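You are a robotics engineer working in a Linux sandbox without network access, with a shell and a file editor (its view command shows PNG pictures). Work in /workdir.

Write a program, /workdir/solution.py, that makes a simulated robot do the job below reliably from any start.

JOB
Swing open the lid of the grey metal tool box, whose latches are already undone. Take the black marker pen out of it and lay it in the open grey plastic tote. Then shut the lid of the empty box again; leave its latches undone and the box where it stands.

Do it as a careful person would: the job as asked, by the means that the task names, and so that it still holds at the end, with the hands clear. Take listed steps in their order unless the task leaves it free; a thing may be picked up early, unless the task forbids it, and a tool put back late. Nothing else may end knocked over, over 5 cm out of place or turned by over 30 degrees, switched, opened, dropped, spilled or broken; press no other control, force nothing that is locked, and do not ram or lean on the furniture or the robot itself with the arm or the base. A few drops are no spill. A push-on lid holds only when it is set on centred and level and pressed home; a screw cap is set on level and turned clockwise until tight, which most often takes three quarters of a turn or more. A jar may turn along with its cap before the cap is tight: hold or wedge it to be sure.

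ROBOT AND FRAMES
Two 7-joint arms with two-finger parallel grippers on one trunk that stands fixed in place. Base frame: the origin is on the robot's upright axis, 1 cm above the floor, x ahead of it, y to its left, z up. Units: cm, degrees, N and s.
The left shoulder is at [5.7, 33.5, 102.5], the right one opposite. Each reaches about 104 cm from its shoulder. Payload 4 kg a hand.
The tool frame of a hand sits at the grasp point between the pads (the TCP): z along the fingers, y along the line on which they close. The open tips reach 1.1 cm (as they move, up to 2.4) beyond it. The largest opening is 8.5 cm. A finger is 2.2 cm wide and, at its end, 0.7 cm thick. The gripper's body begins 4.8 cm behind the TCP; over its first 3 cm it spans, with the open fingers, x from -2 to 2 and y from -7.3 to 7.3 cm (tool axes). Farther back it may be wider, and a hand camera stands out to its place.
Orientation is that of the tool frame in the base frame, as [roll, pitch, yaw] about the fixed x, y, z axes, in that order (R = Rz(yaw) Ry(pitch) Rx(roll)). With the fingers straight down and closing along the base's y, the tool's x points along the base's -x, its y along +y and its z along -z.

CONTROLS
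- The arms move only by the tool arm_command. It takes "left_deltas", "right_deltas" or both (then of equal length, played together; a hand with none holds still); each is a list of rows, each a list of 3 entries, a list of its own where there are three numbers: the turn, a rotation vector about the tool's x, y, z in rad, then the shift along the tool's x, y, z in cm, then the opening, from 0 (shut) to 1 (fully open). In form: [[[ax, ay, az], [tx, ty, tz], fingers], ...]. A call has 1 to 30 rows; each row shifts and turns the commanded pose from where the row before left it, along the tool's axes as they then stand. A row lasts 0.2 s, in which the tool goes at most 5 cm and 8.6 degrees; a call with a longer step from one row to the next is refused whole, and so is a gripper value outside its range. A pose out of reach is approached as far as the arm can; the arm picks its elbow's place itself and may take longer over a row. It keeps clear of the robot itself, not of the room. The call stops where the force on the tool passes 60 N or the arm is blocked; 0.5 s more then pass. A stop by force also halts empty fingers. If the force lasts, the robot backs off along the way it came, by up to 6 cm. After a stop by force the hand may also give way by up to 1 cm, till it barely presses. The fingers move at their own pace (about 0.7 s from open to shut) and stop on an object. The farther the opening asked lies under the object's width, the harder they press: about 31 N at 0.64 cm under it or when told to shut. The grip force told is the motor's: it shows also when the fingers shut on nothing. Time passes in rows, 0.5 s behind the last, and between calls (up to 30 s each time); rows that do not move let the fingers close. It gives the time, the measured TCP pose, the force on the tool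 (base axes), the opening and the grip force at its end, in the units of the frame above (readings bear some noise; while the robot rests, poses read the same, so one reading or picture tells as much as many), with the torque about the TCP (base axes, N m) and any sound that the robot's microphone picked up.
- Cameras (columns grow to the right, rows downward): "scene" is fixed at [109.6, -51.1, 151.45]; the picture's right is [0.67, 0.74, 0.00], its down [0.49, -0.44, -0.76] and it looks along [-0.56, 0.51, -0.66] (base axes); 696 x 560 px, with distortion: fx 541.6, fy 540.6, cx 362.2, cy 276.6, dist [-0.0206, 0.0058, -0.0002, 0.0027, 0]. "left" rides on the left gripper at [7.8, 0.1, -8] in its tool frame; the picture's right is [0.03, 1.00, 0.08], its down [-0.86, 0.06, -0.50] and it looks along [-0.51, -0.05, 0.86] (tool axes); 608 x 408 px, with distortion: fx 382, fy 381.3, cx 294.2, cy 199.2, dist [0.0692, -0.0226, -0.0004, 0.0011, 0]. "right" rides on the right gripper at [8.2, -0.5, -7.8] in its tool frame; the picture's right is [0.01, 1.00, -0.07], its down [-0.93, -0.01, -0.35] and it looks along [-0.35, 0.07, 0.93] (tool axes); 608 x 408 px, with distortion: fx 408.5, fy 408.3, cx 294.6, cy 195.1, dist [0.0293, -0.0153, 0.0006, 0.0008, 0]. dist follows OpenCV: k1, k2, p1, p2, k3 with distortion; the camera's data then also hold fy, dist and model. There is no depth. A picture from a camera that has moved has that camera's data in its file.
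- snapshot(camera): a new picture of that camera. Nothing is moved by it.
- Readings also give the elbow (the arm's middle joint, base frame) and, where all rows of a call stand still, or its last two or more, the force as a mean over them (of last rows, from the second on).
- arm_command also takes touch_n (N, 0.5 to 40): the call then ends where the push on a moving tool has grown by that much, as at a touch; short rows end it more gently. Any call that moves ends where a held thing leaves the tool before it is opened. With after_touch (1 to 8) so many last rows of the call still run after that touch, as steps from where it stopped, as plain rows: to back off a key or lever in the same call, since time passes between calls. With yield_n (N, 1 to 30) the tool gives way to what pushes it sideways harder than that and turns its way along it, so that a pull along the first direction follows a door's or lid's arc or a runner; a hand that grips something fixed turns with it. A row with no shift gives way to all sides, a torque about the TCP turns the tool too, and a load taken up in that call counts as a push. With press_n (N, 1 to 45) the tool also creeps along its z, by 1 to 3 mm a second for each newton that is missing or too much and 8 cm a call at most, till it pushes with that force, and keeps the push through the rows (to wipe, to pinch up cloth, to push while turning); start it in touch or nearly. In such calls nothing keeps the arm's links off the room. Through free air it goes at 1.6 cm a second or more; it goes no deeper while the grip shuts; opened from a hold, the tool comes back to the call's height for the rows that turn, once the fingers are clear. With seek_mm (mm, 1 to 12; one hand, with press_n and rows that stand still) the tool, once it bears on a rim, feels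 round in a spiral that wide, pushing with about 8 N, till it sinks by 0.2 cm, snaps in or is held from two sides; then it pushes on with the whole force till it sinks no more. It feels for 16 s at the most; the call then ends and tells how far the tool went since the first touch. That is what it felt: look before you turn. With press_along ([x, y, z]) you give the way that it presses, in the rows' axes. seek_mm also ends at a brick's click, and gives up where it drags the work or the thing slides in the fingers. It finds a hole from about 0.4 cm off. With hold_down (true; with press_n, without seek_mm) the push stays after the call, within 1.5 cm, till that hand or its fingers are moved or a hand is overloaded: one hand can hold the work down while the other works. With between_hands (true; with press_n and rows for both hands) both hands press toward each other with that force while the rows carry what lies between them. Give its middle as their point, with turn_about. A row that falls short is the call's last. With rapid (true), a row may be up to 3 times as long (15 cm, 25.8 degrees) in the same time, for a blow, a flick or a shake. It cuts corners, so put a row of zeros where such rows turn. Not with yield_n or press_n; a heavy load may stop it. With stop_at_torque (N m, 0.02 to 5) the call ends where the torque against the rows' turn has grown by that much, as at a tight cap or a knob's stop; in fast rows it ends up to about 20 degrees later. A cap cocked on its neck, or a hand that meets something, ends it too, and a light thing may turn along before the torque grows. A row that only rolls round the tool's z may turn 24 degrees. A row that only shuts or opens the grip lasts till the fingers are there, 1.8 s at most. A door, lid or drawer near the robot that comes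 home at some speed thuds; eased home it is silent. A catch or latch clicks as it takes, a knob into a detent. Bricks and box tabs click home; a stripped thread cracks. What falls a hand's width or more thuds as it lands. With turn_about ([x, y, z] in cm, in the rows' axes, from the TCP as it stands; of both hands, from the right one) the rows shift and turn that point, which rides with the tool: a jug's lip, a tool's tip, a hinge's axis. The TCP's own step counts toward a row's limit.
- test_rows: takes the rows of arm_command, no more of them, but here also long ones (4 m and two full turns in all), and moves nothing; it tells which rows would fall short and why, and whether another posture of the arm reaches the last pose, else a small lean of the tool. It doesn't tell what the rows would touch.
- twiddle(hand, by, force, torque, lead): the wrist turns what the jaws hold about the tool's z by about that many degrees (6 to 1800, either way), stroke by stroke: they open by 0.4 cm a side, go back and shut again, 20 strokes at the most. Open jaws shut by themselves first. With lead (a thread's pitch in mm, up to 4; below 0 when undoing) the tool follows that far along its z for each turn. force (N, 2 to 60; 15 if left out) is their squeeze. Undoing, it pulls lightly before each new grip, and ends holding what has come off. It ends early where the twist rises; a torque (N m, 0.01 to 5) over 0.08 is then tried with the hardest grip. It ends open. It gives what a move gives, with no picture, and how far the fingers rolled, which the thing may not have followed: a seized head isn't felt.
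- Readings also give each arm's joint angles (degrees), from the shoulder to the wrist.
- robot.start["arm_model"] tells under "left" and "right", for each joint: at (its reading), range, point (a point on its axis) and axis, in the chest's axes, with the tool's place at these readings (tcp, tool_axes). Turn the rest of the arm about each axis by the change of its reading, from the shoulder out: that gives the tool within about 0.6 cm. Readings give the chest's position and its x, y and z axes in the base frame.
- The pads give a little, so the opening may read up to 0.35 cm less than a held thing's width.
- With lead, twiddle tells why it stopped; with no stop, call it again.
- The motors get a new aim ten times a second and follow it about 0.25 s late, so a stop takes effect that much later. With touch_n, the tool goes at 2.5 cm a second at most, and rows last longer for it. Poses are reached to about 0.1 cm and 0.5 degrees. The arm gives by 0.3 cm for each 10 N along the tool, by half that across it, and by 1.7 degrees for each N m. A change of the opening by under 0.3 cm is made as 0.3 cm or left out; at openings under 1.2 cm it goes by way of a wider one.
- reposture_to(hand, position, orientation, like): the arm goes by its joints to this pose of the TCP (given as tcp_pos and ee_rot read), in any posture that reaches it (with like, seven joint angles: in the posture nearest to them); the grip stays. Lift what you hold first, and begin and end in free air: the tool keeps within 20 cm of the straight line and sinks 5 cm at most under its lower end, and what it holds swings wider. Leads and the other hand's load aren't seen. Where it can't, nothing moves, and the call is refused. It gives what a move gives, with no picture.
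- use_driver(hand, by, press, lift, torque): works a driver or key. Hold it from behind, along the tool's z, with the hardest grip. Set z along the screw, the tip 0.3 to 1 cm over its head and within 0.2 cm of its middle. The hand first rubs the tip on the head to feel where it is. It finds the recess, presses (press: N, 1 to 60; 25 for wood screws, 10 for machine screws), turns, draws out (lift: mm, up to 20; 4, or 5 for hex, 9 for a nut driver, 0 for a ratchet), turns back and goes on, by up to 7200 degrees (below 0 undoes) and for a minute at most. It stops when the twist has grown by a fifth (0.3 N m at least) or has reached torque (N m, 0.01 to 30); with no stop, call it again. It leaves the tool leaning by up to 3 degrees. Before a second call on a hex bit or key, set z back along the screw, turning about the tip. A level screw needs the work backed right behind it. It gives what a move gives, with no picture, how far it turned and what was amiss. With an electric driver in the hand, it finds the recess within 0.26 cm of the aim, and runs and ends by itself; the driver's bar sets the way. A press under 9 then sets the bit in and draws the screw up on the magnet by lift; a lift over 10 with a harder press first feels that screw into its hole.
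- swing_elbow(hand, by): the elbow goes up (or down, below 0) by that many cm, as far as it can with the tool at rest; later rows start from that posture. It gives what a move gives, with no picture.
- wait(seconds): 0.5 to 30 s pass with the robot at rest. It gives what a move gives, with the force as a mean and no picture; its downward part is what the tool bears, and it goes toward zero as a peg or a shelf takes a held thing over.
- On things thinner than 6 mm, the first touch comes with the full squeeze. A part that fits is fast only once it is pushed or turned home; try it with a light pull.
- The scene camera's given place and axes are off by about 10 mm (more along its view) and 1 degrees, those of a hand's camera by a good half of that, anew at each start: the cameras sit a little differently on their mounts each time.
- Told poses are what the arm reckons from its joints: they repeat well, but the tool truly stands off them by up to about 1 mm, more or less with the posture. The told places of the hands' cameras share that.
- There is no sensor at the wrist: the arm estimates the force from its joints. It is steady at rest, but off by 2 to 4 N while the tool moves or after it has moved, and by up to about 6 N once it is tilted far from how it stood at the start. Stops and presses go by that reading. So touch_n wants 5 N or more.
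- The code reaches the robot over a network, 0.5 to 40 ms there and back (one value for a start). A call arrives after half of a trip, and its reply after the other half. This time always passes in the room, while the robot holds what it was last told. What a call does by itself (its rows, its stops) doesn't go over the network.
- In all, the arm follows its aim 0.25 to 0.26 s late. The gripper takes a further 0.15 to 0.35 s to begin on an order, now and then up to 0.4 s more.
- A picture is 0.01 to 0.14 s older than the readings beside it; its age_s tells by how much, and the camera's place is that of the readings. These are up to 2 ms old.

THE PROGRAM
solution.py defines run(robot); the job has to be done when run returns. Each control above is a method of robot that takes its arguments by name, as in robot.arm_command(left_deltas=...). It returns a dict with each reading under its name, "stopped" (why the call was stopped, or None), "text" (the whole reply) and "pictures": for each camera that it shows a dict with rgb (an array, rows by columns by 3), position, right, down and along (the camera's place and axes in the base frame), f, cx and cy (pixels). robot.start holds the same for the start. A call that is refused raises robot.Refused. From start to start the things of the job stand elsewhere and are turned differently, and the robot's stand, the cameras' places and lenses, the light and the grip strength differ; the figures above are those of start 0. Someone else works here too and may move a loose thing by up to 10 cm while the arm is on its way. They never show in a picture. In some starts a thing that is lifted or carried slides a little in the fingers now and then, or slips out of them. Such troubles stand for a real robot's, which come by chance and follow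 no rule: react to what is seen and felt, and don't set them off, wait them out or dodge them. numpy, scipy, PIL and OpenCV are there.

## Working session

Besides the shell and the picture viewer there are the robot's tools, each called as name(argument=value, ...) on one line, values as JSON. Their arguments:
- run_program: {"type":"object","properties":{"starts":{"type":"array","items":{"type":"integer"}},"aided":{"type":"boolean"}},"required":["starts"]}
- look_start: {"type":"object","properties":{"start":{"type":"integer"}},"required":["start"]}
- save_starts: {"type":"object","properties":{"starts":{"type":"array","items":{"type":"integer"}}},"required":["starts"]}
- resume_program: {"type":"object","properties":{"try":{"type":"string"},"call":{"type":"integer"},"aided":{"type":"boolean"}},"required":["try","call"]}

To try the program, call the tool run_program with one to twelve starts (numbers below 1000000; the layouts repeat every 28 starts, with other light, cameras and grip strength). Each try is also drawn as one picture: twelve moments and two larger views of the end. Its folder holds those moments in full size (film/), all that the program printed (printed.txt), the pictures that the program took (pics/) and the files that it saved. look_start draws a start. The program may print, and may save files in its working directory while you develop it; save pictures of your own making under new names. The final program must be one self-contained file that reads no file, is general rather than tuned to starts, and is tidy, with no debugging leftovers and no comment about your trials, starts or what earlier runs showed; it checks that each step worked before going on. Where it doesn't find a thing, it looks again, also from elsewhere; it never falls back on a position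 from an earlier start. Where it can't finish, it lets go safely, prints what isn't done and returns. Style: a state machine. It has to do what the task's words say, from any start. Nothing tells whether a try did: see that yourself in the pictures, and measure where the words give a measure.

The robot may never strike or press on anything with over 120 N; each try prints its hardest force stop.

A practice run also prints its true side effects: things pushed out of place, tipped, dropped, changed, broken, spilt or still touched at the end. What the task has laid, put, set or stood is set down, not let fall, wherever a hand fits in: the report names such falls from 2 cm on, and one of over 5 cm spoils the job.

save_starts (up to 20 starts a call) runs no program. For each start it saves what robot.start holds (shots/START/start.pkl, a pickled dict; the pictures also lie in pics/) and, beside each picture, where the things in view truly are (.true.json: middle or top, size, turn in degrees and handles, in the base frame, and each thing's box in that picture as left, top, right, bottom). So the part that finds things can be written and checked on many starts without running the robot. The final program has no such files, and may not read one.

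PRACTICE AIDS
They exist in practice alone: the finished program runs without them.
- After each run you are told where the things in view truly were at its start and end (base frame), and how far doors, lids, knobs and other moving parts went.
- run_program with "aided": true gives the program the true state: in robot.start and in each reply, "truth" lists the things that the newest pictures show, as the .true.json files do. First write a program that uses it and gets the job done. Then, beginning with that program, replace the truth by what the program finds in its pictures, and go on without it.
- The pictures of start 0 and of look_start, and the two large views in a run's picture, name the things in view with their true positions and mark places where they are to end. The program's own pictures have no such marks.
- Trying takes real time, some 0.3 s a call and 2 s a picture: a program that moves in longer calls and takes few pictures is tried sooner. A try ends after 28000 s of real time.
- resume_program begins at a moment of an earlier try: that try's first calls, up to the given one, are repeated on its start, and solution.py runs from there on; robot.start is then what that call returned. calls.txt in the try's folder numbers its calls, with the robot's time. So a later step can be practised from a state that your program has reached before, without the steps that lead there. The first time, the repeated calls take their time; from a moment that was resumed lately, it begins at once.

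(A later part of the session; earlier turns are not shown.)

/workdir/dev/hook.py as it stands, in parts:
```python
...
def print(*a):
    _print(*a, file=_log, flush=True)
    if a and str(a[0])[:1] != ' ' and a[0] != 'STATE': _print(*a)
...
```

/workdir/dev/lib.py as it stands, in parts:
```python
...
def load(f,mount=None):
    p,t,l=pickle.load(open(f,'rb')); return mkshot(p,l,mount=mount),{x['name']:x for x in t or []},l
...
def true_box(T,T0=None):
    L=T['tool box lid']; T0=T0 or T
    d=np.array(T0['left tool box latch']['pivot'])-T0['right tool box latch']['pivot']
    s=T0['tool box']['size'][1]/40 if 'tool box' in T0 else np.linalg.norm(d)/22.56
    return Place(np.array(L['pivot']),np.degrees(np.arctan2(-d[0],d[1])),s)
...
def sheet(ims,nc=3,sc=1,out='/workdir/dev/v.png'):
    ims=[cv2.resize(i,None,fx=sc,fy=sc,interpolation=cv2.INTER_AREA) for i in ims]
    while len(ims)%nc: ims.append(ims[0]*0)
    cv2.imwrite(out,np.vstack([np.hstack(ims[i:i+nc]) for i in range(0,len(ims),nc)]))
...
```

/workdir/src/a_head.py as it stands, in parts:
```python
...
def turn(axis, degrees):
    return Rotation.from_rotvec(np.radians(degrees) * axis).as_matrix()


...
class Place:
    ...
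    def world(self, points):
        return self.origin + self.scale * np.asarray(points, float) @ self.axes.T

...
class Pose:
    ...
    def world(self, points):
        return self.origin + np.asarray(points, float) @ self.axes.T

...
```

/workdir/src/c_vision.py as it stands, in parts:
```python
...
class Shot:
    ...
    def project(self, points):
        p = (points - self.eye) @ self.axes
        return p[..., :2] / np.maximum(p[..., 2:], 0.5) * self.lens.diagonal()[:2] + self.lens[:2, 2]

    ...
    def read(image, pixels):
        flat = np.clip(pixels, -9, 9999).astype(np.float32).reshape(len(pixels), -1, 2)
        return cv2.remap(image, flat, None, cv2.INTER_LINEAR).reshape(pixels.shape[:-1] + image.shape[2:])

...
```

```bash
cd /workdir && for s in 4 8 12; do echo "== $s"; grep -B12 -A14 "STATE lost_pen" runs/009_start$s/log.txt | sed 's/ q \[[^]]*\]//' | cut -c1-200; done; grep -h -i "sound\|thud" runs/009_*/log.txt | cut -c1-220
```

```text
== 4
STATE take_pen
    arm l 94.7 [59.37, 23.8, 99.01] F [-1.1, -1.0, 2.3] w 4.4 105.0 
    arm l 95.4 [59.34, 23.83, 98.99] F [-0.4, -1.8, 0.8] w 4.4 105.0 
    shot 15 left
    arm l 98.3 [59.37, 23.55, 83.75] F [-1.2, -1.6, -0.4] w 4.4 105.0 
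    shot 16 left
    arm l 100.7 [59.42, 23.43, 80.26] F [-1.7, 0.6, 0.0] w 4.4 105.0 
    arm l 102.4 [59.43, 23.46, 78.72] F [-1.5, -0.7, 0.0] w 4.37 105.0 
    arm l 103.9 [59.43, 23.46, 78.74] F [-1.0, -0.2, 2.6] w 1.67 105.0 
    arm l 105.1 [59.41, 23.47, 86.48] F [-1.3, -0.6, 0.7] w 0.0 105.0 stopped in row 4 (left hand): the held thing left the tool; the commanded pose is now the measured one
  pen Marker(middle=array([59.6 , 22.73, 76.87]), axis=array([ 0.21, -0.98,  0.  ])) held Marker(middle=array([-0.  , -0.02,  2.02]), axis=array([0.93, 0.  , 0.37]))
STATE carry_pen
STATE lost_pen
The pen has slipped out of the fingers.
    arm l 106.6 [59.43, 23.45, 86.49] F [-1.2, -0.6, 0.9] w 3.19 105.0 
    arm l 107.8 [59.44, 23.53, 94.06] F [-0.3, -0.1, 0.1] w 3.19 105.0 
STATE find_pen
    arm l 112.1 [54.36, 20.45, 114.06] F [0.4, 0.3, 1.4] w 8.53 105.0 
    shot 17 left
  pen Marker(middle=array([59.61, 23.07, 76.87]), axis=array([ 0.22, -0.98,  0.  ])) held None
STATE take_pen
    arm l 119.8 [59.47, 23.84, 98.98] F [-0.3, 0.0, 0.7] w 4.37 105.0 
    arm l 120.5 [59.47, 23.88, 98.98] F [-0.7, -0.1, 0.9] w 4.37 105.0 
    shot 18 left
    arm l 123.4 [59.5, 23.62, 83.72] F [1.1, -0.5, 0.3] w 4.37 105.0 
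    shot 19 left
    arm l 125.8 [59.52, 23.49, 80.24] F [-1.0, -0.4, 0.8] w 4.37 105.0 
== 8
    arm l 74.5 [62.73, 24.56, 99.99] F [-0.8, 0.0, 1.1] w 4.44 105.0 
    arm l 75.3 [62.73, 24.6, 99.99] F [-0.6, -0.5, 0.9] w 4.44 105.0 
    shot 12 left
    arm l 78.3 [62.62, 24.51, 84.64] F [0.5, 1.1, 0.1] w 4.44 105.0 
    shot 13 left
    arm l 80.7 [62.75, 24.6, 81.19] F [0.3, 1.3, 1.4] w 4.44 105.0 
    arm l 82.4 [62.71, 24.58, 79.71] F [0.4, -2.1, 1.0] w 4.44 105.0 
    arm l 83.9 [62.71, 24.58, 79.71] F [0.1, -2.1, 1.2] w 1.68 105.0 
    arm l 85.7 [62.72, 24.49, 95.13] F [-0.6, 2.5, -0.4] w 0.0 105.0 stopped in row 6 (left hand): the held thing left the tool; the commanded pose is now the measured one heard:thud
      TRUTH marker pen [62.6, 23.7, 77.8] -87.0 -> [62.5, 23.9, 77.8] -88.0 [76.9, 78.7]
  pen Marker(middle=array([62.78, 23.8 , 77.75]), axis=array([ 0.06, -1.  ,  0.  ])) held Marker(middle=array([-0.01, -0.04,  2.11]), axis=array([ 0.93, -0.  ,  0.38]))
STATE carry_pen
STATE lost_pen
The pen has slipped out of the fingers.
    arm l 87.2 [62.73, 24.5, 95.1] F [-0.6, 2.4, -0.4] w 3.2 105.0 
    arm l 87.9 [62.73, 24.5, 95.1] F [-0.6, 2.4, -0.4] w 3.2 105.0 
STATE find_pen
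    arm l 92.3 [58.2, 23.11, 118.76] F [-0.3, 0.2, -0.1] w 8.53 105.0 
    shot 14 left
  pen Marker(middle=array([62.78, 24.02, 77.75]), axis=array([ 0.03, -1.  ,  0.  ])) held None
STATE take_pen
    arm l 99.8 [62.78, 24.79, 100.03] F [0.4, 0.6, 0.7] w 4.4 105.0 
    arm l 100.5 [62.78, 24.78, 100.06] F [0.4, 0.9, 0.1] w 4.4 105.0 
    shot 15 left
    arm l 103.4 [62.57, 24.68, 84.72] F [-1.1, -1.0, 2.4] w 4.4 105.0 
    shot 16 left
    arm l 105.7 [62.6, 24.75, 81.29] F [2.4, 0.9, -0.5] w 4.4 105.0 
== 12
    arm l 87.8 [63.49, 24.48, 83.59] F [1.0, -0.3, 1.5] w 4.41 105.0 
    shot 13 left
    arm l 90.3 [63.44, 24.33, 80.12] F [0.3, -0.1, -0.1] w 4.41 105.0 
    arm l 92.0 [63.41, 24.31, 78.56] F [1.9, 0.4, -0.3] w 4.41 105.0 
    arm l 93.5 [63.48, 24.37, 78.58] F [1.6, -0.1, 0.7] w 1.68 105.0 
    arm l 95.2 [63.47, 24.27, 93.92] F [1.3, -1.6, -0.8] w 1.68 105.0 
      TRUTH marker pen [63.3, 23.2, 76.6] -94.0 -> [63.3, 23.1, 91.7] -94.0 [90.2, 93.2]
  pen Marker(middle=array([63.3 , 23.06, 76.56]), axis=array([-0.07, -1.  ,  0.  ])) held Marker(middle=array([0.22, 0.09, 2.41]), axis=array([ 0.88, -0.  ,  0.47]))
STATE carry_pen
    arm l 97.8 [63.19, 4.67, 93.72] F [1.6, 1.7, -0.8] w 0.0 105.0 stopped in row 9 (left hand): the held thing left the tool; the commanded pose is now the measured one
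      TRUTH marker pen [63.3, 23.1, 91.6] -94.0 -> [61.8, 7.7, 82.2] -109.0 [75.5, 88.9]
  spot [ 3.9   3.22 -8.88] -60
STATE lost_pen
The pen has slipped out of the fingers.
    arm l 99.5 [63.2, 4.66, 93.73] F [1.0, 0.9, -0.7] w 3.19 105.0 
    arm l 100.2 [63.2, 4.66, 93.73] F [0.9, 0.9, -0.8] w 3.19 105.0 
STATE find_pen
    arm l 104.5 [58.82, 23.96, 115.37] F [3.6, 0.8, -0.2] w 8.53 105.0 
    shot 14 left
    arm l 110.0 [53.83, -23.29, 113.93] F [2.0, 0.5, -1.1] w 8.53 105.0 
    shot 15 left
    arm l 115.8 [59.32, 31.41, 115.31] F [1.8, -0.2, -0.4] w 8.53 105.0 
    shot 16 left
  pen Marker(middle=array([62.24,  5.94, 76.56]), axis=array([-0.17, -0.99,  0.  ])) held None
STATE take_pen
    arm l 123.3 [62.9, 9.94, 98.74] F [0.1, 0.1, 1.0] w 4.41 105.0 
    arm l 124.0 [62.9, 9.95, 98.75] F [1.0, 0.4, 0.5] w 4.41 105.0 
    arm l 131.1 [48.19, 23.64, 94.01] F [-1.4, -3.1, 0.3] w 6.36 q [41, 9, 26, 135, 58, 4, -70] -0.0 stopped in row 13 (left hand): the force on the tool changed by as much as was asked; the commanded pose now lies on th
    arm l 124.3 [45.5, 28.68, 94.57] F [1.6, -0.6, 1.0] w 4.99 q [59, 5, 49, 135, 20, 13, -34] -0.0 stopped in row 28 (left hand): the held thing left the tool; the commanded pose is now the measured one heard:thud
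    arm l 167.0 [49.26, 20.59, 93.08] F [0.2, 1.3, 0.2] w 4.65 q [39, 15, 9, 127, 62, 24, -98] -0.0 stopped in row 30 (left hand): the held thing left the tool; the commanded pose is now the measured one heard:thud
    arm l 126.3 [49.96, 21.3, 92.16] F [-1.2, 2.1, 2.7] w 4.73 q [-3, 17, -31, 131, 92, 22, -107] -0.0 stopped in row 8 (left hand): the held thing left the tool; the commanded pose is now the measured one heard:thud
    arm l 85.7 [62.72, 24.49, 95.13] F [-0.6, 2.5, -0.4] w 0.0 q [-32, 59, -74, 70, 38, 75, 58] 105.0 stopped in row 6 (left hand): the held thing left the tool; the commanded pose is now the measured one heard:thud
```

View /workdir/runs/009_start12/film.png

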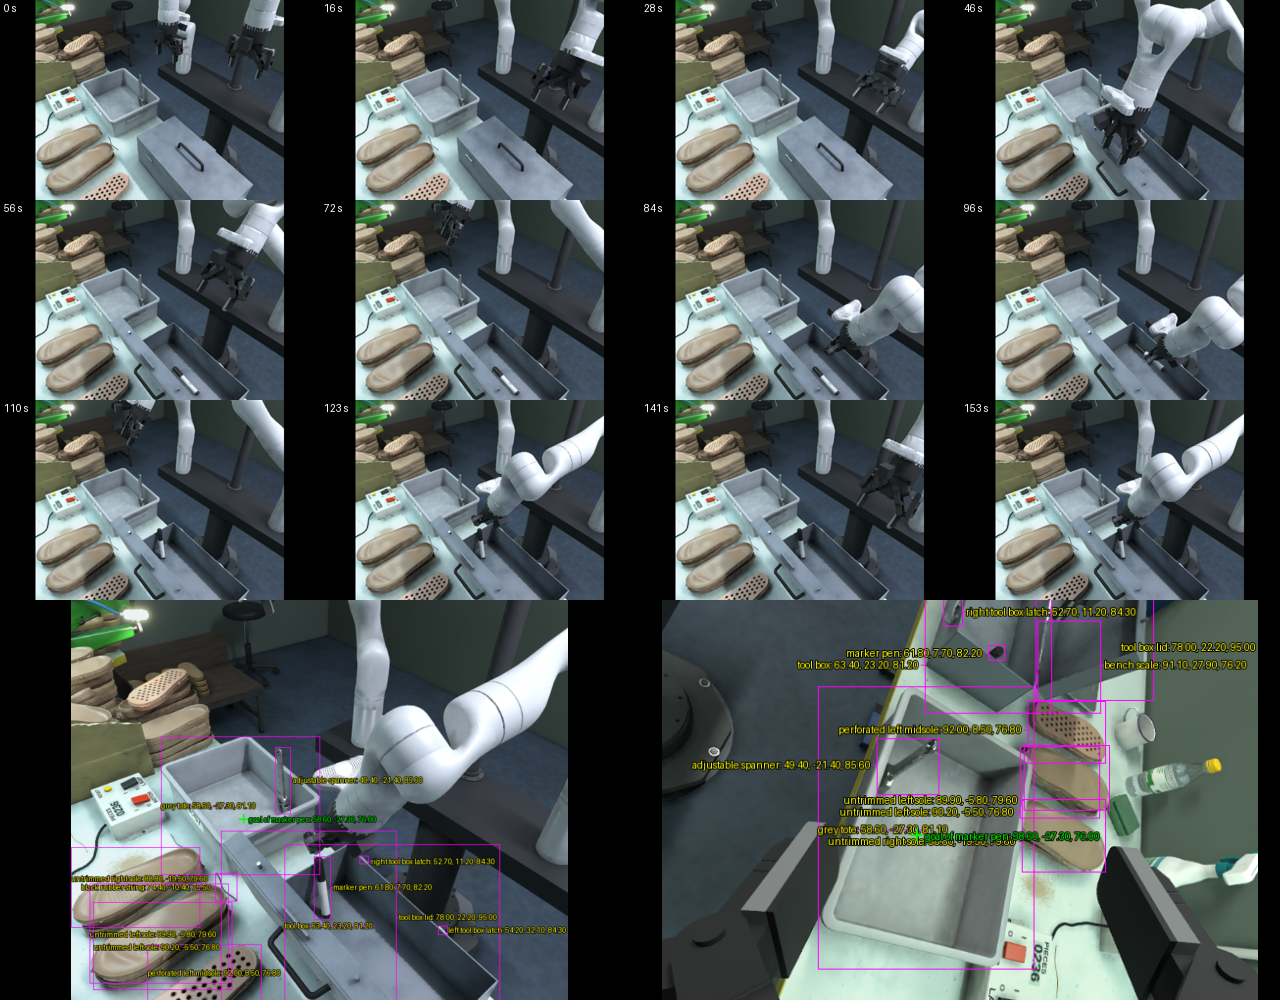

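```bash
cd /workdir && for s in 2 3 4 5 6 10 11 8; do echo "== $s"; grep -A9 "STATE shut_lid" runs/009_start$s/log.txt | grep -v "shot\|STATE\|box" | cut -c1-170; done; for s in 3 4 6; do echo "== open $s"; grep -A8 "STATE open_lid" runs/009_start$s/log.txt | grep -v "shot\|STATE" | cut -c1-170; done
```

```text
== 2
    test: left hand would fall short: row 7 (row 7: joint 4 at its end (1 is at the shoulder); short by 1.8 cm and 0.0 degrees; another posture of the arm reaches the las
    arm l 116.9 [76.57, 21.79, 114.7] F [0.1, -2.5, 0.0] w 8.52 q [11, 41, 2, 33, 1, 80, -6] 105.0 
    arm l 119.5 [78.54, 21.72, 110.84] F [-3.0, -1.5, -0.3] w 8.52 q [11, 44, 2, 36, 1, 75, -6] 105.0 
    arm l 120.8 [78.57, 21.63, 110.84] F [-2.6, 0.0, -1.0] w 6.36 q [11, 44, 2, 36, 1, 75, -6] 105.0 
    arm l 128.1 [48.7, 23.6, 96.16] F [1.3, -2.9, -2.7] w 6.36 q [27, 6, 10, 131, 40, 11, -51] 5.9 
    arm l 131.1 [48.19, 23.64, 94.01] F [-1.4, -3.1, 0.3] w 6.36 q [41, 9, 26, 135, 58, 4, -70] -0.0 stopped in row 13 (left hand): the force on the tool changed by as mu
    arm l 132.6 [48.19, 23.64, 94.01] F [-0.8, -1.3, 1.1] w 8.52 q [41, 9, 26, 135, 58, 4, -70] -0.0 
== 3
    arm l 114.1 [72.1, 31.13, 112.11] F [1.5, 0.1, 1.3] w 8.48 q [17, 40, 40, 43, -27, 85, 5] 105.0 
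    arm l 116.7 [73.49, 31.26, 107.71] F [2.2, -0.5, -0.9] w 8.48 q [18, 42, 42, 48, -29, 79, 6] 105.0 
    arm l 118.3 [73.5, 31.21, 107.72] F [4.3, -2.0, -0.5] w 6.02 q [18, 42, 42, 48, -29, 79, 6] 105.0 
    arm l 124.3 [45.5, 28.68, 94.57] F [1.6, -0.6, 1.0] w 4.99 q [59, 5, 49, 135, 20, 13, -34] -0.0 stopped in row 28 (left hand): the held thing left the tool; the comma
    arm l 125.8 [45.47, 28.7, 94.52] F [0.9, -0.7, 0.8] w 8.48 q [59, 5, 49, 135, 20, 13, -34] -0.0 
    arm l 127.0 [42.91, 28.45, 98.84] F [0.5, 0.3, 0.0] w 8.48 q [66, -8, 46, 132, 38, 30, -54] -0.0 
== 4
    arm l 156.5 [73.93, 25.95, 110.39] F [-0.2, 1.2, -1.0] w 8.53 q [7, 43, -6, 36, 10, 85, -22] 105.0 
    arm l 159.2 [75.26, 26.14, 105.98] F [-0.7, 0.6, 0.6] w 8.53 q [6, 44, -5, 41, 10, 78, -22] 105.0 
    arm l 160.7 [75.27, 26.22, 106.12] F [1.8, 2.5, 0.0] w 5.61 q [6, 44, -5, 40, 10, 79, -22] 105.0 
    arm l 167.0 [49.26, 20.59, 93.08] F [0.2, 1.3, 0.2] w 4.65 q [39, 15, 9, 127, 62, 24, -98] -0.0 stopped in row 30 (left hand): the held thing left the tool; the comma
    arm l 168.5 [49.26, 20.59, 93.08] F [0.2, 1.3, 0.2] w 8.53 q [39, 15, 8, 127, 62, 24, -98] -0.0 
    arm l 169.7 [46.33, 19.94, 97.22] F [-0.6, 0.9, -1.3] w 8.53 q [39, 8, 4, 126, 52, 32, -89] -0.0 
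== 5
    arm l 113.4 [75.81, 20.1, 110.78] F [0.5, -0.6, 0.1] w 8.53 q [0, 49, -48, 32, 44, 87, -21] 105.0 
    arm l 115.9 [77.43, 20.11, 106.47] F [-0.8, -0.2, 1.0] w 8.53 q [-1, 52, -47, 36, 44, 82, -22] 105.0 
    arm l 117.5 [77.43, 20.16, 106.55] F [0.6, 1.4, 0.3] w 5.72 q [0, 52, -47, 35, 44, 82, -22] 105.0 
    arm l 124.0 [50.28, 21.29, 93.52] F [-3.5, -0.1, 1.0] w 5.72 q [-5, 16, -33, 129, 81, 21, -96] 5.2 
    arm l 126.3 [49.96, 21.3, 92.16] F [-1.2, 2.1, 2.7] w 4.73 q [-3, 17, -31, 131, 92, 22, -107] -0.0 stopped in row 8 (left hand): the held thing left the tool; the com
    arm l 127.8 [49.96, 21.29, 92.15] F [-0.4, 1.9, 2.3] w 8.53 q [-3, 17, -31, 131, 92, 22, -107] -0.0 
    arm l 128.9 [47.05, 21.41, 96.23] F [-0.8, -0.4, -1.3] w 8.53 q [-8, 8, -36, 131, 66, 20, -83] -0.0 
== 6
    test: left hand would fall short: row 7 (row 7: joint 4 at its end (1 is at the shoulder); short by 1.4 cm and 1.0 degrees; another posture of the arm reaches the las
    arm l 116.0 [72.79, 31.93, 114.83] F [-4.2, 1.4, 1.3] w 8.52 q [16, 44, 54, 32, -39, 95, 5] 105.0 
    arm l 118.6 [74.15, 31.97, 110.57] F [-3.3, 0.1, 2.2] w 8.52 q [19, 46, 55, 39, -40, 88, 8] 105.0 
    arm l 120.1 [74.15, 32.13, 110.6] F [-4.5, 1.2, 1.5] w 6.39 q [18, 46, 55, 39, -40, 88, 8] 105.0 
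    arm l 126.8 [44.26, 28.97, 95.8] F [-2.0, 1.8, -0.9] w 6.39 q [105, 9, 102, 137, -13, 14, 0] 6.0 
    arm l 129.9 [43.73, 28.9, 93.57] F [-3.0, -0.3, 3.2] w 6.39 q [90, 9, 84, 141, -15, 6, 0] -0.0 stopped in row 13 (left hand): the force on the tool changed by as much
    arm l 131.2 [43.73, 28.91, 93.57] F [-2.4, -0.3, 1.9] w 8.52 q [90, 9, 84, 141, -15, 6, 0] -0.0 
    arm l 132.5 [40.96, 28.57, 97.77] F [-2.0, -0.5, 0.3] w 8.52 q [132, 15, 132, 139, -20, 19, 8] -0.0 
== 10
    test: left hand would fall short: row 7 (row 7: joint 1 at its end (1 is at the shoulder); short by 2.1 cm and 1.0 degrees; another posture of the arm reaches the las
    arm l 114.4 [73.62, 31.03, 114.41] F [-0.1, -1.2, 0.9] w 8.53 q [-166, -48, -114, 27, -52, 99, 7] 105.0 
    arm l 117.0 [75.04, 31.16, 110.16] F [1.0, -1.2, -0.2] w 8.53 q [-163, -50, -113, 34, -52, 93, 10] 105.0 
    arm l 118.5 [74.99, 31.48, 110.23] F [-0.2, 2.0, 1.9] w 6.37 q [-163, -50, -113, 34, -52, 93, 10] 105.0 
    arm l 125.0 [45.07, 28.06, 95.36] F [1.4, -4.4, -2.2] w 6.37 q [-94, -18, -93, 134, -48, 15, 33] 6.0 
    arm l 128.0 [44.54, 27.99, 93.14] F [0.4, -2.3, -1.6] w 6.37 q [-110, -13, -115, 139, -57, 3, 40] -0.0 stopped in row 12 (left hand): the force on the tool changed by
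    arm l 129.5 [44.55, 28.0, 93.15] F [1.4, -3.0, 0.5] w 8.53 q [-111, -12, -116, 139, -56, 3, 41] -0.0 
    arm l 130.8 [41.68, 27.74, 97.25] F [1.4, -1.8, 1.0] w 8.53 q [-69, -19, -69, 137, -41, 18, 25] -0.0 
== 11
    test: left hand would fall short: row 7 (row 7: joint 4 at its end (1 is at the shoulder); short by 0.8 cm and 1.0 degrees; another posture of the arm reaches the las
    arm l 112.0 [73.14, 25.54, 113.89] F [-1.0, -1.5, -0.1] w 8.52 q [22, 46, 59, 32, -45, 95, 7] 105.0 
    arm l 114.7 [74.55, 25.51, 109.56] F [0.4, 0.4, 1.1] w 8.52 q [24, 48, 58, 39, -44, 89, 10] 105.0 
    arm l 116.2 [74.56, 25.58, 109.58] F [0.9, 0.5, 0.9] w 6.08 q [24, 48, 58, 39, -44, 88, 10] 105.0 
    arm l 122.7 [45.75, 25.54, 95.4] F [-1.6, -0.7, -2.0] w 6.08 q [94, 10, 86, 137, -27, 9, 14] 5.3 
    arm l 125.5 [45.28, 25.51, 93.53] F [-0.3, -0.9, -2.0] w 6.08 q [78, 10, 68, 140, -31, 2, 17] 0.0 stopped in row 11 (left hand): the force on the tool changed by as m
    arm l 127.0 [45.28, 25.51, 93.53] F [-0.2, -0.2, 0.8] w 8.52 q [78, 10, 68, 140, -31, 2, 17] -0.0 
    arm l 128.4 [42.42, 25.52, 97.65] F [0.2, -0.2, 1.6] w 8.52 q [126, 15, 122, 138, -30, 16, 19] -0.0 
== 8
    arm l 134.7 [77.83, 24.59, 112.84] F [-1.1, -0.5, -0.5] w 8.53 q [-1, 46, -36, 34, 36, 81, -22] 105.0 
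    arm l 137.3 [79.86, 24.69, 108.76] F [0.2, 0.8, 1.4] w 8.53 q [-1, 48, -35, 36, 36, 76, -22] 105.0 
    arm l 138.9 [79.86, 24.72, 108.79] F [0.6, 0.5, 2.4] w 5.96 q [-1, 48, -35, 36, 36, 76, -22] 105.0 
    arm l 145.4 [51.58, 23.0, 95.15] F [-3.9, -0.1, 1.7] w 5.96 q [3, 13, -22, 126, 67, 22, -86] 6.3 
    arm l 148.7 [51.09, 23.0, 92.96] F [-2.8, 0.2, 3.1] w 5.96 q [5, 16, -20, 129, 83, 21, -103] -0.0 stopped in row 13 (left hand): the force on the tool changed by as m
    arm l 150.0 [51.22, 23.0, 92.97] F [-2.1, 1.8, 1.1] w 8.53 q [5, 16, -20, 129, 83, 21, -103] -0.0 
    arm l 151.2 [48.28, 22.79, 97.0] F [-1.8, 0.2, 1.0] w 8.53 q [1, 8, -26, 128, 59, 23, -80] -0.0 
== open 3
    arm l 34.3 [42.38, 28.4, 95.64] F [-0.2, -0.6, -1.6] w 8.51 q [36, -2, 19, 138, 42, 18, -60] -0.0 
    arm l 37.0 [44.71, 28.61, 91.79] F [2.8, 0.0, -1.6] w 8.51 q [39, 8, 27, 139, 63, 7, -79] -0.0 
    arm l 38.5 [44.68, 28.46, 91.76] F [3.8, -2.3, -1.4] w 6.02 q [38, 8, 27, 139, 62, 7, -79] 0.0 
    arm l 45.1 [71.41, 31.02, 108.79] F [3.1, -3.0, 0.5] w 6.02 q [8, 34, 10, 54, -4, 72, -5] 99.4 
    arm l 48.2 [73.21, 31.18, 108.17] F [2.0, -2.1, 2.0] w 6.02 q [7, 38, 10, 49, -5, 75, -4] 104.7 
    arm l 50.1 [73.19, 31.21, 108.13] F [-0.4, -0.4, -0.6] w 8.51 q [7, 38, 10, 49, -5, 75, -4] 105.0 
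    arm l 51.3 [71.58, 31.21, 112.5] F [0.9, -0.4, -1.8] w 8.51 q [6, 36, 10, 44, -5, 82, -5] 105.0 
== open 4
    arm l 34.4 [46.22, 19.93, 94.79] F [-1.5, 1.0, -0.4] w 8.53 q [20, 12, -20, 129, 67, 34, -107] -0.0 
    arm l 37.1 [48.85, 20.5, 91.04] F [-1.2, 0.8, 1.7] w 8.53 q [20, 19, -16, 129, 80, 31, -118] -0.0 
    arm l 38.8 [48.75, 20.47, 91.04] F [-3.1, 0.9, 1.5] w 5.61 q [20, 19, -16, 129, 80, 31, -118] -0.0 
    arm l 45.3 [73.49, 25.88, 107.03] F [1.4, -1.9, 3.4] w 5.61 q [-1, 42, -26, 48, 27, 77, -31] 99.6 
    arm l 48.4 [75.13, 26.24, 106.42] F [2.2, 0.4, 2.1] w 5.61 q [0, 46, -26, 40, 27, 80, -29] 104.8 
    arm l 50.4 [75.19, 26.26, 106.38] F [-0.5, 1.3, -0.4] w 8.53 q [0, 46, -26, 40, 27, 80, -29] 105.0 
    arm l 51.5 [73.52, 25.95, 111.01] F [-0.2, 0.6, -1.0] w 8.53 q [1, 44, -26, 36, 26, 87, -28] 105.0 
== open 6
    arm l 34.3 [41.32, 28.74, 97.36] F [-1.9, 0.5, 1.4] w 8.52 q [35, -6, 16, 138, 42, 22, -60] -0.0 
    arm l 37.0 [43.8, 29.04, 93.47] F [-2.4, -0.3, 1.1] w 8.52 q [32, 3, 18, 139, 59, 11, -76] -0.0 
    arm l 38.5 [43.79, 29.12, 93.61] F [-4.3, 1.2, 2.3] w 6.39 q [32, 3, 18, 139, 58, 12, -75] -0.0 
    arm l 45.0 [72.19, 31.93, 111.77] F [-2.8, 2.2, 4.2] w 6.39 q [11, 37, 23, 46, -14, 80, 0] 98.9 
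    arm l 48.1 [74.08, 32.12, 111.07] F [-2.5, 1.8, 4.2] w 6.39 q [9, 41, 22, 39, -15, 84, -1] 104.2 
    arm l 49.9 [74.1, 32.12, 111.07] F [-3.9, 0.1, 0.2] w 8.52 q [9, 41, 22, 38, -15, 84, -1] 105.0 
    arm l 51.0 [72.47, 32.01, 115.4] F [-2.1, 1.0, -1.6] w 8.52 q [8, 41, 22, 31, -14, 92, -2] 105.0 
```

```bash
cd /workdir && for s in 2 3 5 6 7 9 10 11 24; do echo "== $s"; awk '/STATE take_pen/,/STATE check_pen/' runs/009_start$s/log.txt | grep "TRUTH\|STATE" | sed 's/.*-> //' | tr '\n' ' ' | sed 's/STATE //g'; echo; done; python3 - <<'EOF'
import pickle
s=pickle.load(open('/workdir/shots/0/start.pkl','rb'))
for k,v in s['arm_model']['left'].items(): print(k,v)
EOF
```

```text
== 2
take_pen [60.3, 22.9, 94.0] -94.0 [93.1, 94.9] carry_pen [58.4, -20.9, 94.2] -79.0 [93.2, 95.1] lay_pen [58.2, -21.0, 79.9] -79.0 [79.0, 80.9] [58.3, -21.0, 78.5] -79.0 [77.6, 79.4] [58.3, -21.0, 78.1] -79.0 [77.2, 79.0] check_pen 
== 3
take_pen [56.1, 29.8, 92.2] -85.0 [91.2, 93.1] carry_pen [60.3, -8.8, 92.0] -86.0 [91.1, 92.9] lay_pen [60.3, -8.8, 78.5] -86.0 [77.6, 79.4] [60.3, -8.8, 76.9] -86.0 [76.0, 77.8] check_pen 
== 5
take_pen [60.9, 21.0, 92.2] -93.0 [91.3, 93.1] carry_pen [61.5, -20.0, 92.2] -76.0 [91.3, 93.1] lay_pen [61.7, -20.0, 78.6] -76.0 [77.7, 79.5] [61.6, -20.0, 77.1] -76.0 [76.2, 78.0] [61.6, -20.0, 76.9] -76.0 [76.0, 77.8] check_pen 
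== 6
take_pen [55.6, 30.3, 93.9] -84.0 [93.0, 94.8] carry_pen [59.9, -13.5, 93.8] -39.0 [92.8, 94.8] lay_pen [59.9, -13.7, 79.5] -39.0 [78.5, 80.5] [59.9, -13.7, 77.9] -39.0 [76.9, 78.9] [59.4, -14.3, 77.5] -40.0 [76.1, 78.9] check_pen 
== 7
take_pen [64.4, 14.4, 78.0] -93.0 [77.1, 79.0] [64.5, 14.4, 93.9] -93.0 [92.9, 94.8] carry_pen [60.6, -27.3, 93.9] -66.0 [93.0, 94.9] lay_pen [60.7, -27.3, 79.8] -66.0 [78.9, 80.8] [60.7, -27.1, 78.4] -66.0 [77.5, 79.4] [60.7, -27.1, 78.2] -66.0 [77.2, 79.1] check_pen 
== 9
take_pen [66.0, 15.6, 93.5] -99.0 [92.6, 94.5] carry_pen [61.2, -20.9, 93.5] -53.0 [92.5, 94.4] lay_pen [61.1, -20.9, 79.8] -53.0 [78.9, 80.7] [61.1, -20.9, 78.3] -53.0 [77.3, 79.2] check_pen 
== 10
take_pen [56.4, 29.4, 93.3] -83.0 [92.3, 94.2] carry_pen [62.5, -14.6, 93.3] -83.0 [92.4, 94.2] lay_pen [62.5, -14.6, 78.9] -84.0 [78.0, 79.8] [62.5, -14.7, 77.4] -84.0 [76.5, 78.3] [62.5, -14.7, 77.1] -84.0 [76.2, 78.0] check_pen 
== 11
take_pen [56.8, 25.5, 93.5] -90.0 [92.6, 94.4] carry_pen [58.6, -20.6, 93.4] -90.0 [92.5, 94.3] lay_pen [58.7, -20.6, 79.9] -90.0 [79.0, 80.8] [58.7, -20.6, 78.3] -90.0 [77.4, 79.2] [58.7, -20.6, 78.1] -90.0 [77.1, 79.0] check_pen 
== 24
take_pen [62.3, 24.9, 93.4] -85.0 [92.5, 94.3] carry_pen [65.8, -13.5, 93.3] -40.0 [92.4, 94.3] lay_pen [65.8, -13.5, 78.7] -39.0 [77.8, 79.6] [65.9, -13.5, 77.2] -39.0 [76.3, 78.1] [65.9, -13.5, 77.0] -39.0 [76.1, 77.9] check_pen 
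at [-31.78, 12.05, -61.05, 79.42, 10.54, 94.62, 152.16]
range [[-175.0, 175.0], [-126.0, 126.0], [-175.0, 175.0], [2.0, 145.0], [-175.0, 175.0], [-117.0, 117.0], [-175.0, 175.0]]
point [[6.0, 33.0, -12.84], [5.72, 33.46, 0.0], [9.12, 36.31, 20.57], [12.55, 38.08, 41.27], [30.61, 27.82, 43.05], [39.94, 22.86, 43.91], [39.92, 22.85, 27.16]]
axis [[0.0, 0.0, -1.0], [-0.5267, 0.8501, 0.0], [0.1775, 0.11, 0.978], [0.4725, 0.8622, -0.1827], [0.8812, -0.4659, 0.0803], [0.4674, 0.884, -0.0004], [-0.0005, -0.0003, -1.0]]
slides [False, False, False, False, False, False, False]
tcp [39.92, 22.84, 12.96]
tool_axes [[-1.0, 0.0004, 0.0005], [0.0004, 1.0, -0.0003], [-0.0005, -0.0003, -1.0]]
```

```bash
cd /workdir && grep -h "  box" runs/009_start{2,3,4}/log.txt | head -3; ls runs/009_start3; python3 - <<'EOF'
exec(open('/workdir/dev/lib.py').read())
ims=[]
for s in (3,4,7):
    for pat in ('p05_survey*','p*shut_lid*'):
        f=glob.glob(f'runs/009_start{s}/{pat}')[0]; l=pickle.load(open(f,'rb'))[2]
        sh,T,l=load(f,l['mount']); b=true_box(T)
        ang=0 if 'survey' in f else 105
        c=sh.project(b.world(turn(Y,ang)@np.array([-21,0,3.1]))).astype(int)
        im=np.clip(sh.rgb[...,::-1]*1.6,0,255).astype(np.uint8)
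        im=cv2.copyMakeBorder(im,100,100,100,100,0)[c[1]+100-70:c[1]+100+70,c[0]+100-150:c[0]+100+150]
        ims.append(cv2.resize(im,None,fx=2.4,fy=2.4,interpolation=cv2.INTER_CUBIC))
sheet(ims,2,1)
EOF
```

```text
  box [70.9  22.14 89.13] -4.0 1.0394 open False true [70.6, 22.2, 89.4] mount [-0.48 -0.33  0.92  0.08 -0.18  0.16]
  box [70.6 22.2 89.4] -3.7 1.0325 open False true [70.5, 22.2, 89.4] mount [-0.48 -0.33  0.92  0.08 -0.18  0.16]
  box [70.5 22.2 89.4] -3.7 1.0325 open True true [70.5, 22.2, 89.4] mount [-0.48 -0.33  0.92  0.08 -0.18  0.16]
calls.txt
film
film.png
log.txt
p01_find_box_l.pkl
p02_survey_box_l.pkl
p03_survey_box_l.pkl
p04_survey_box_l.pkl
p05_survey_box_l.pkl
p06_open_lid_l.pkl
p07_check_box_l.pkl
p08_find_tote_l.pkl
p09_find_tote_l.pkl
p10_find_tote_r.pkl
p11_find_pen_l.pkl
p12_take_pen_l.pkl
p13_take_pen_l.pkl
p14_carry_pen_r.pkl
p15_check_pen_l.pkl
p16_check_box_l.pkl
p17_shut_lid_l.pkl
p18_check_box_l.pkl
pics
printed.txt
solution.py
```

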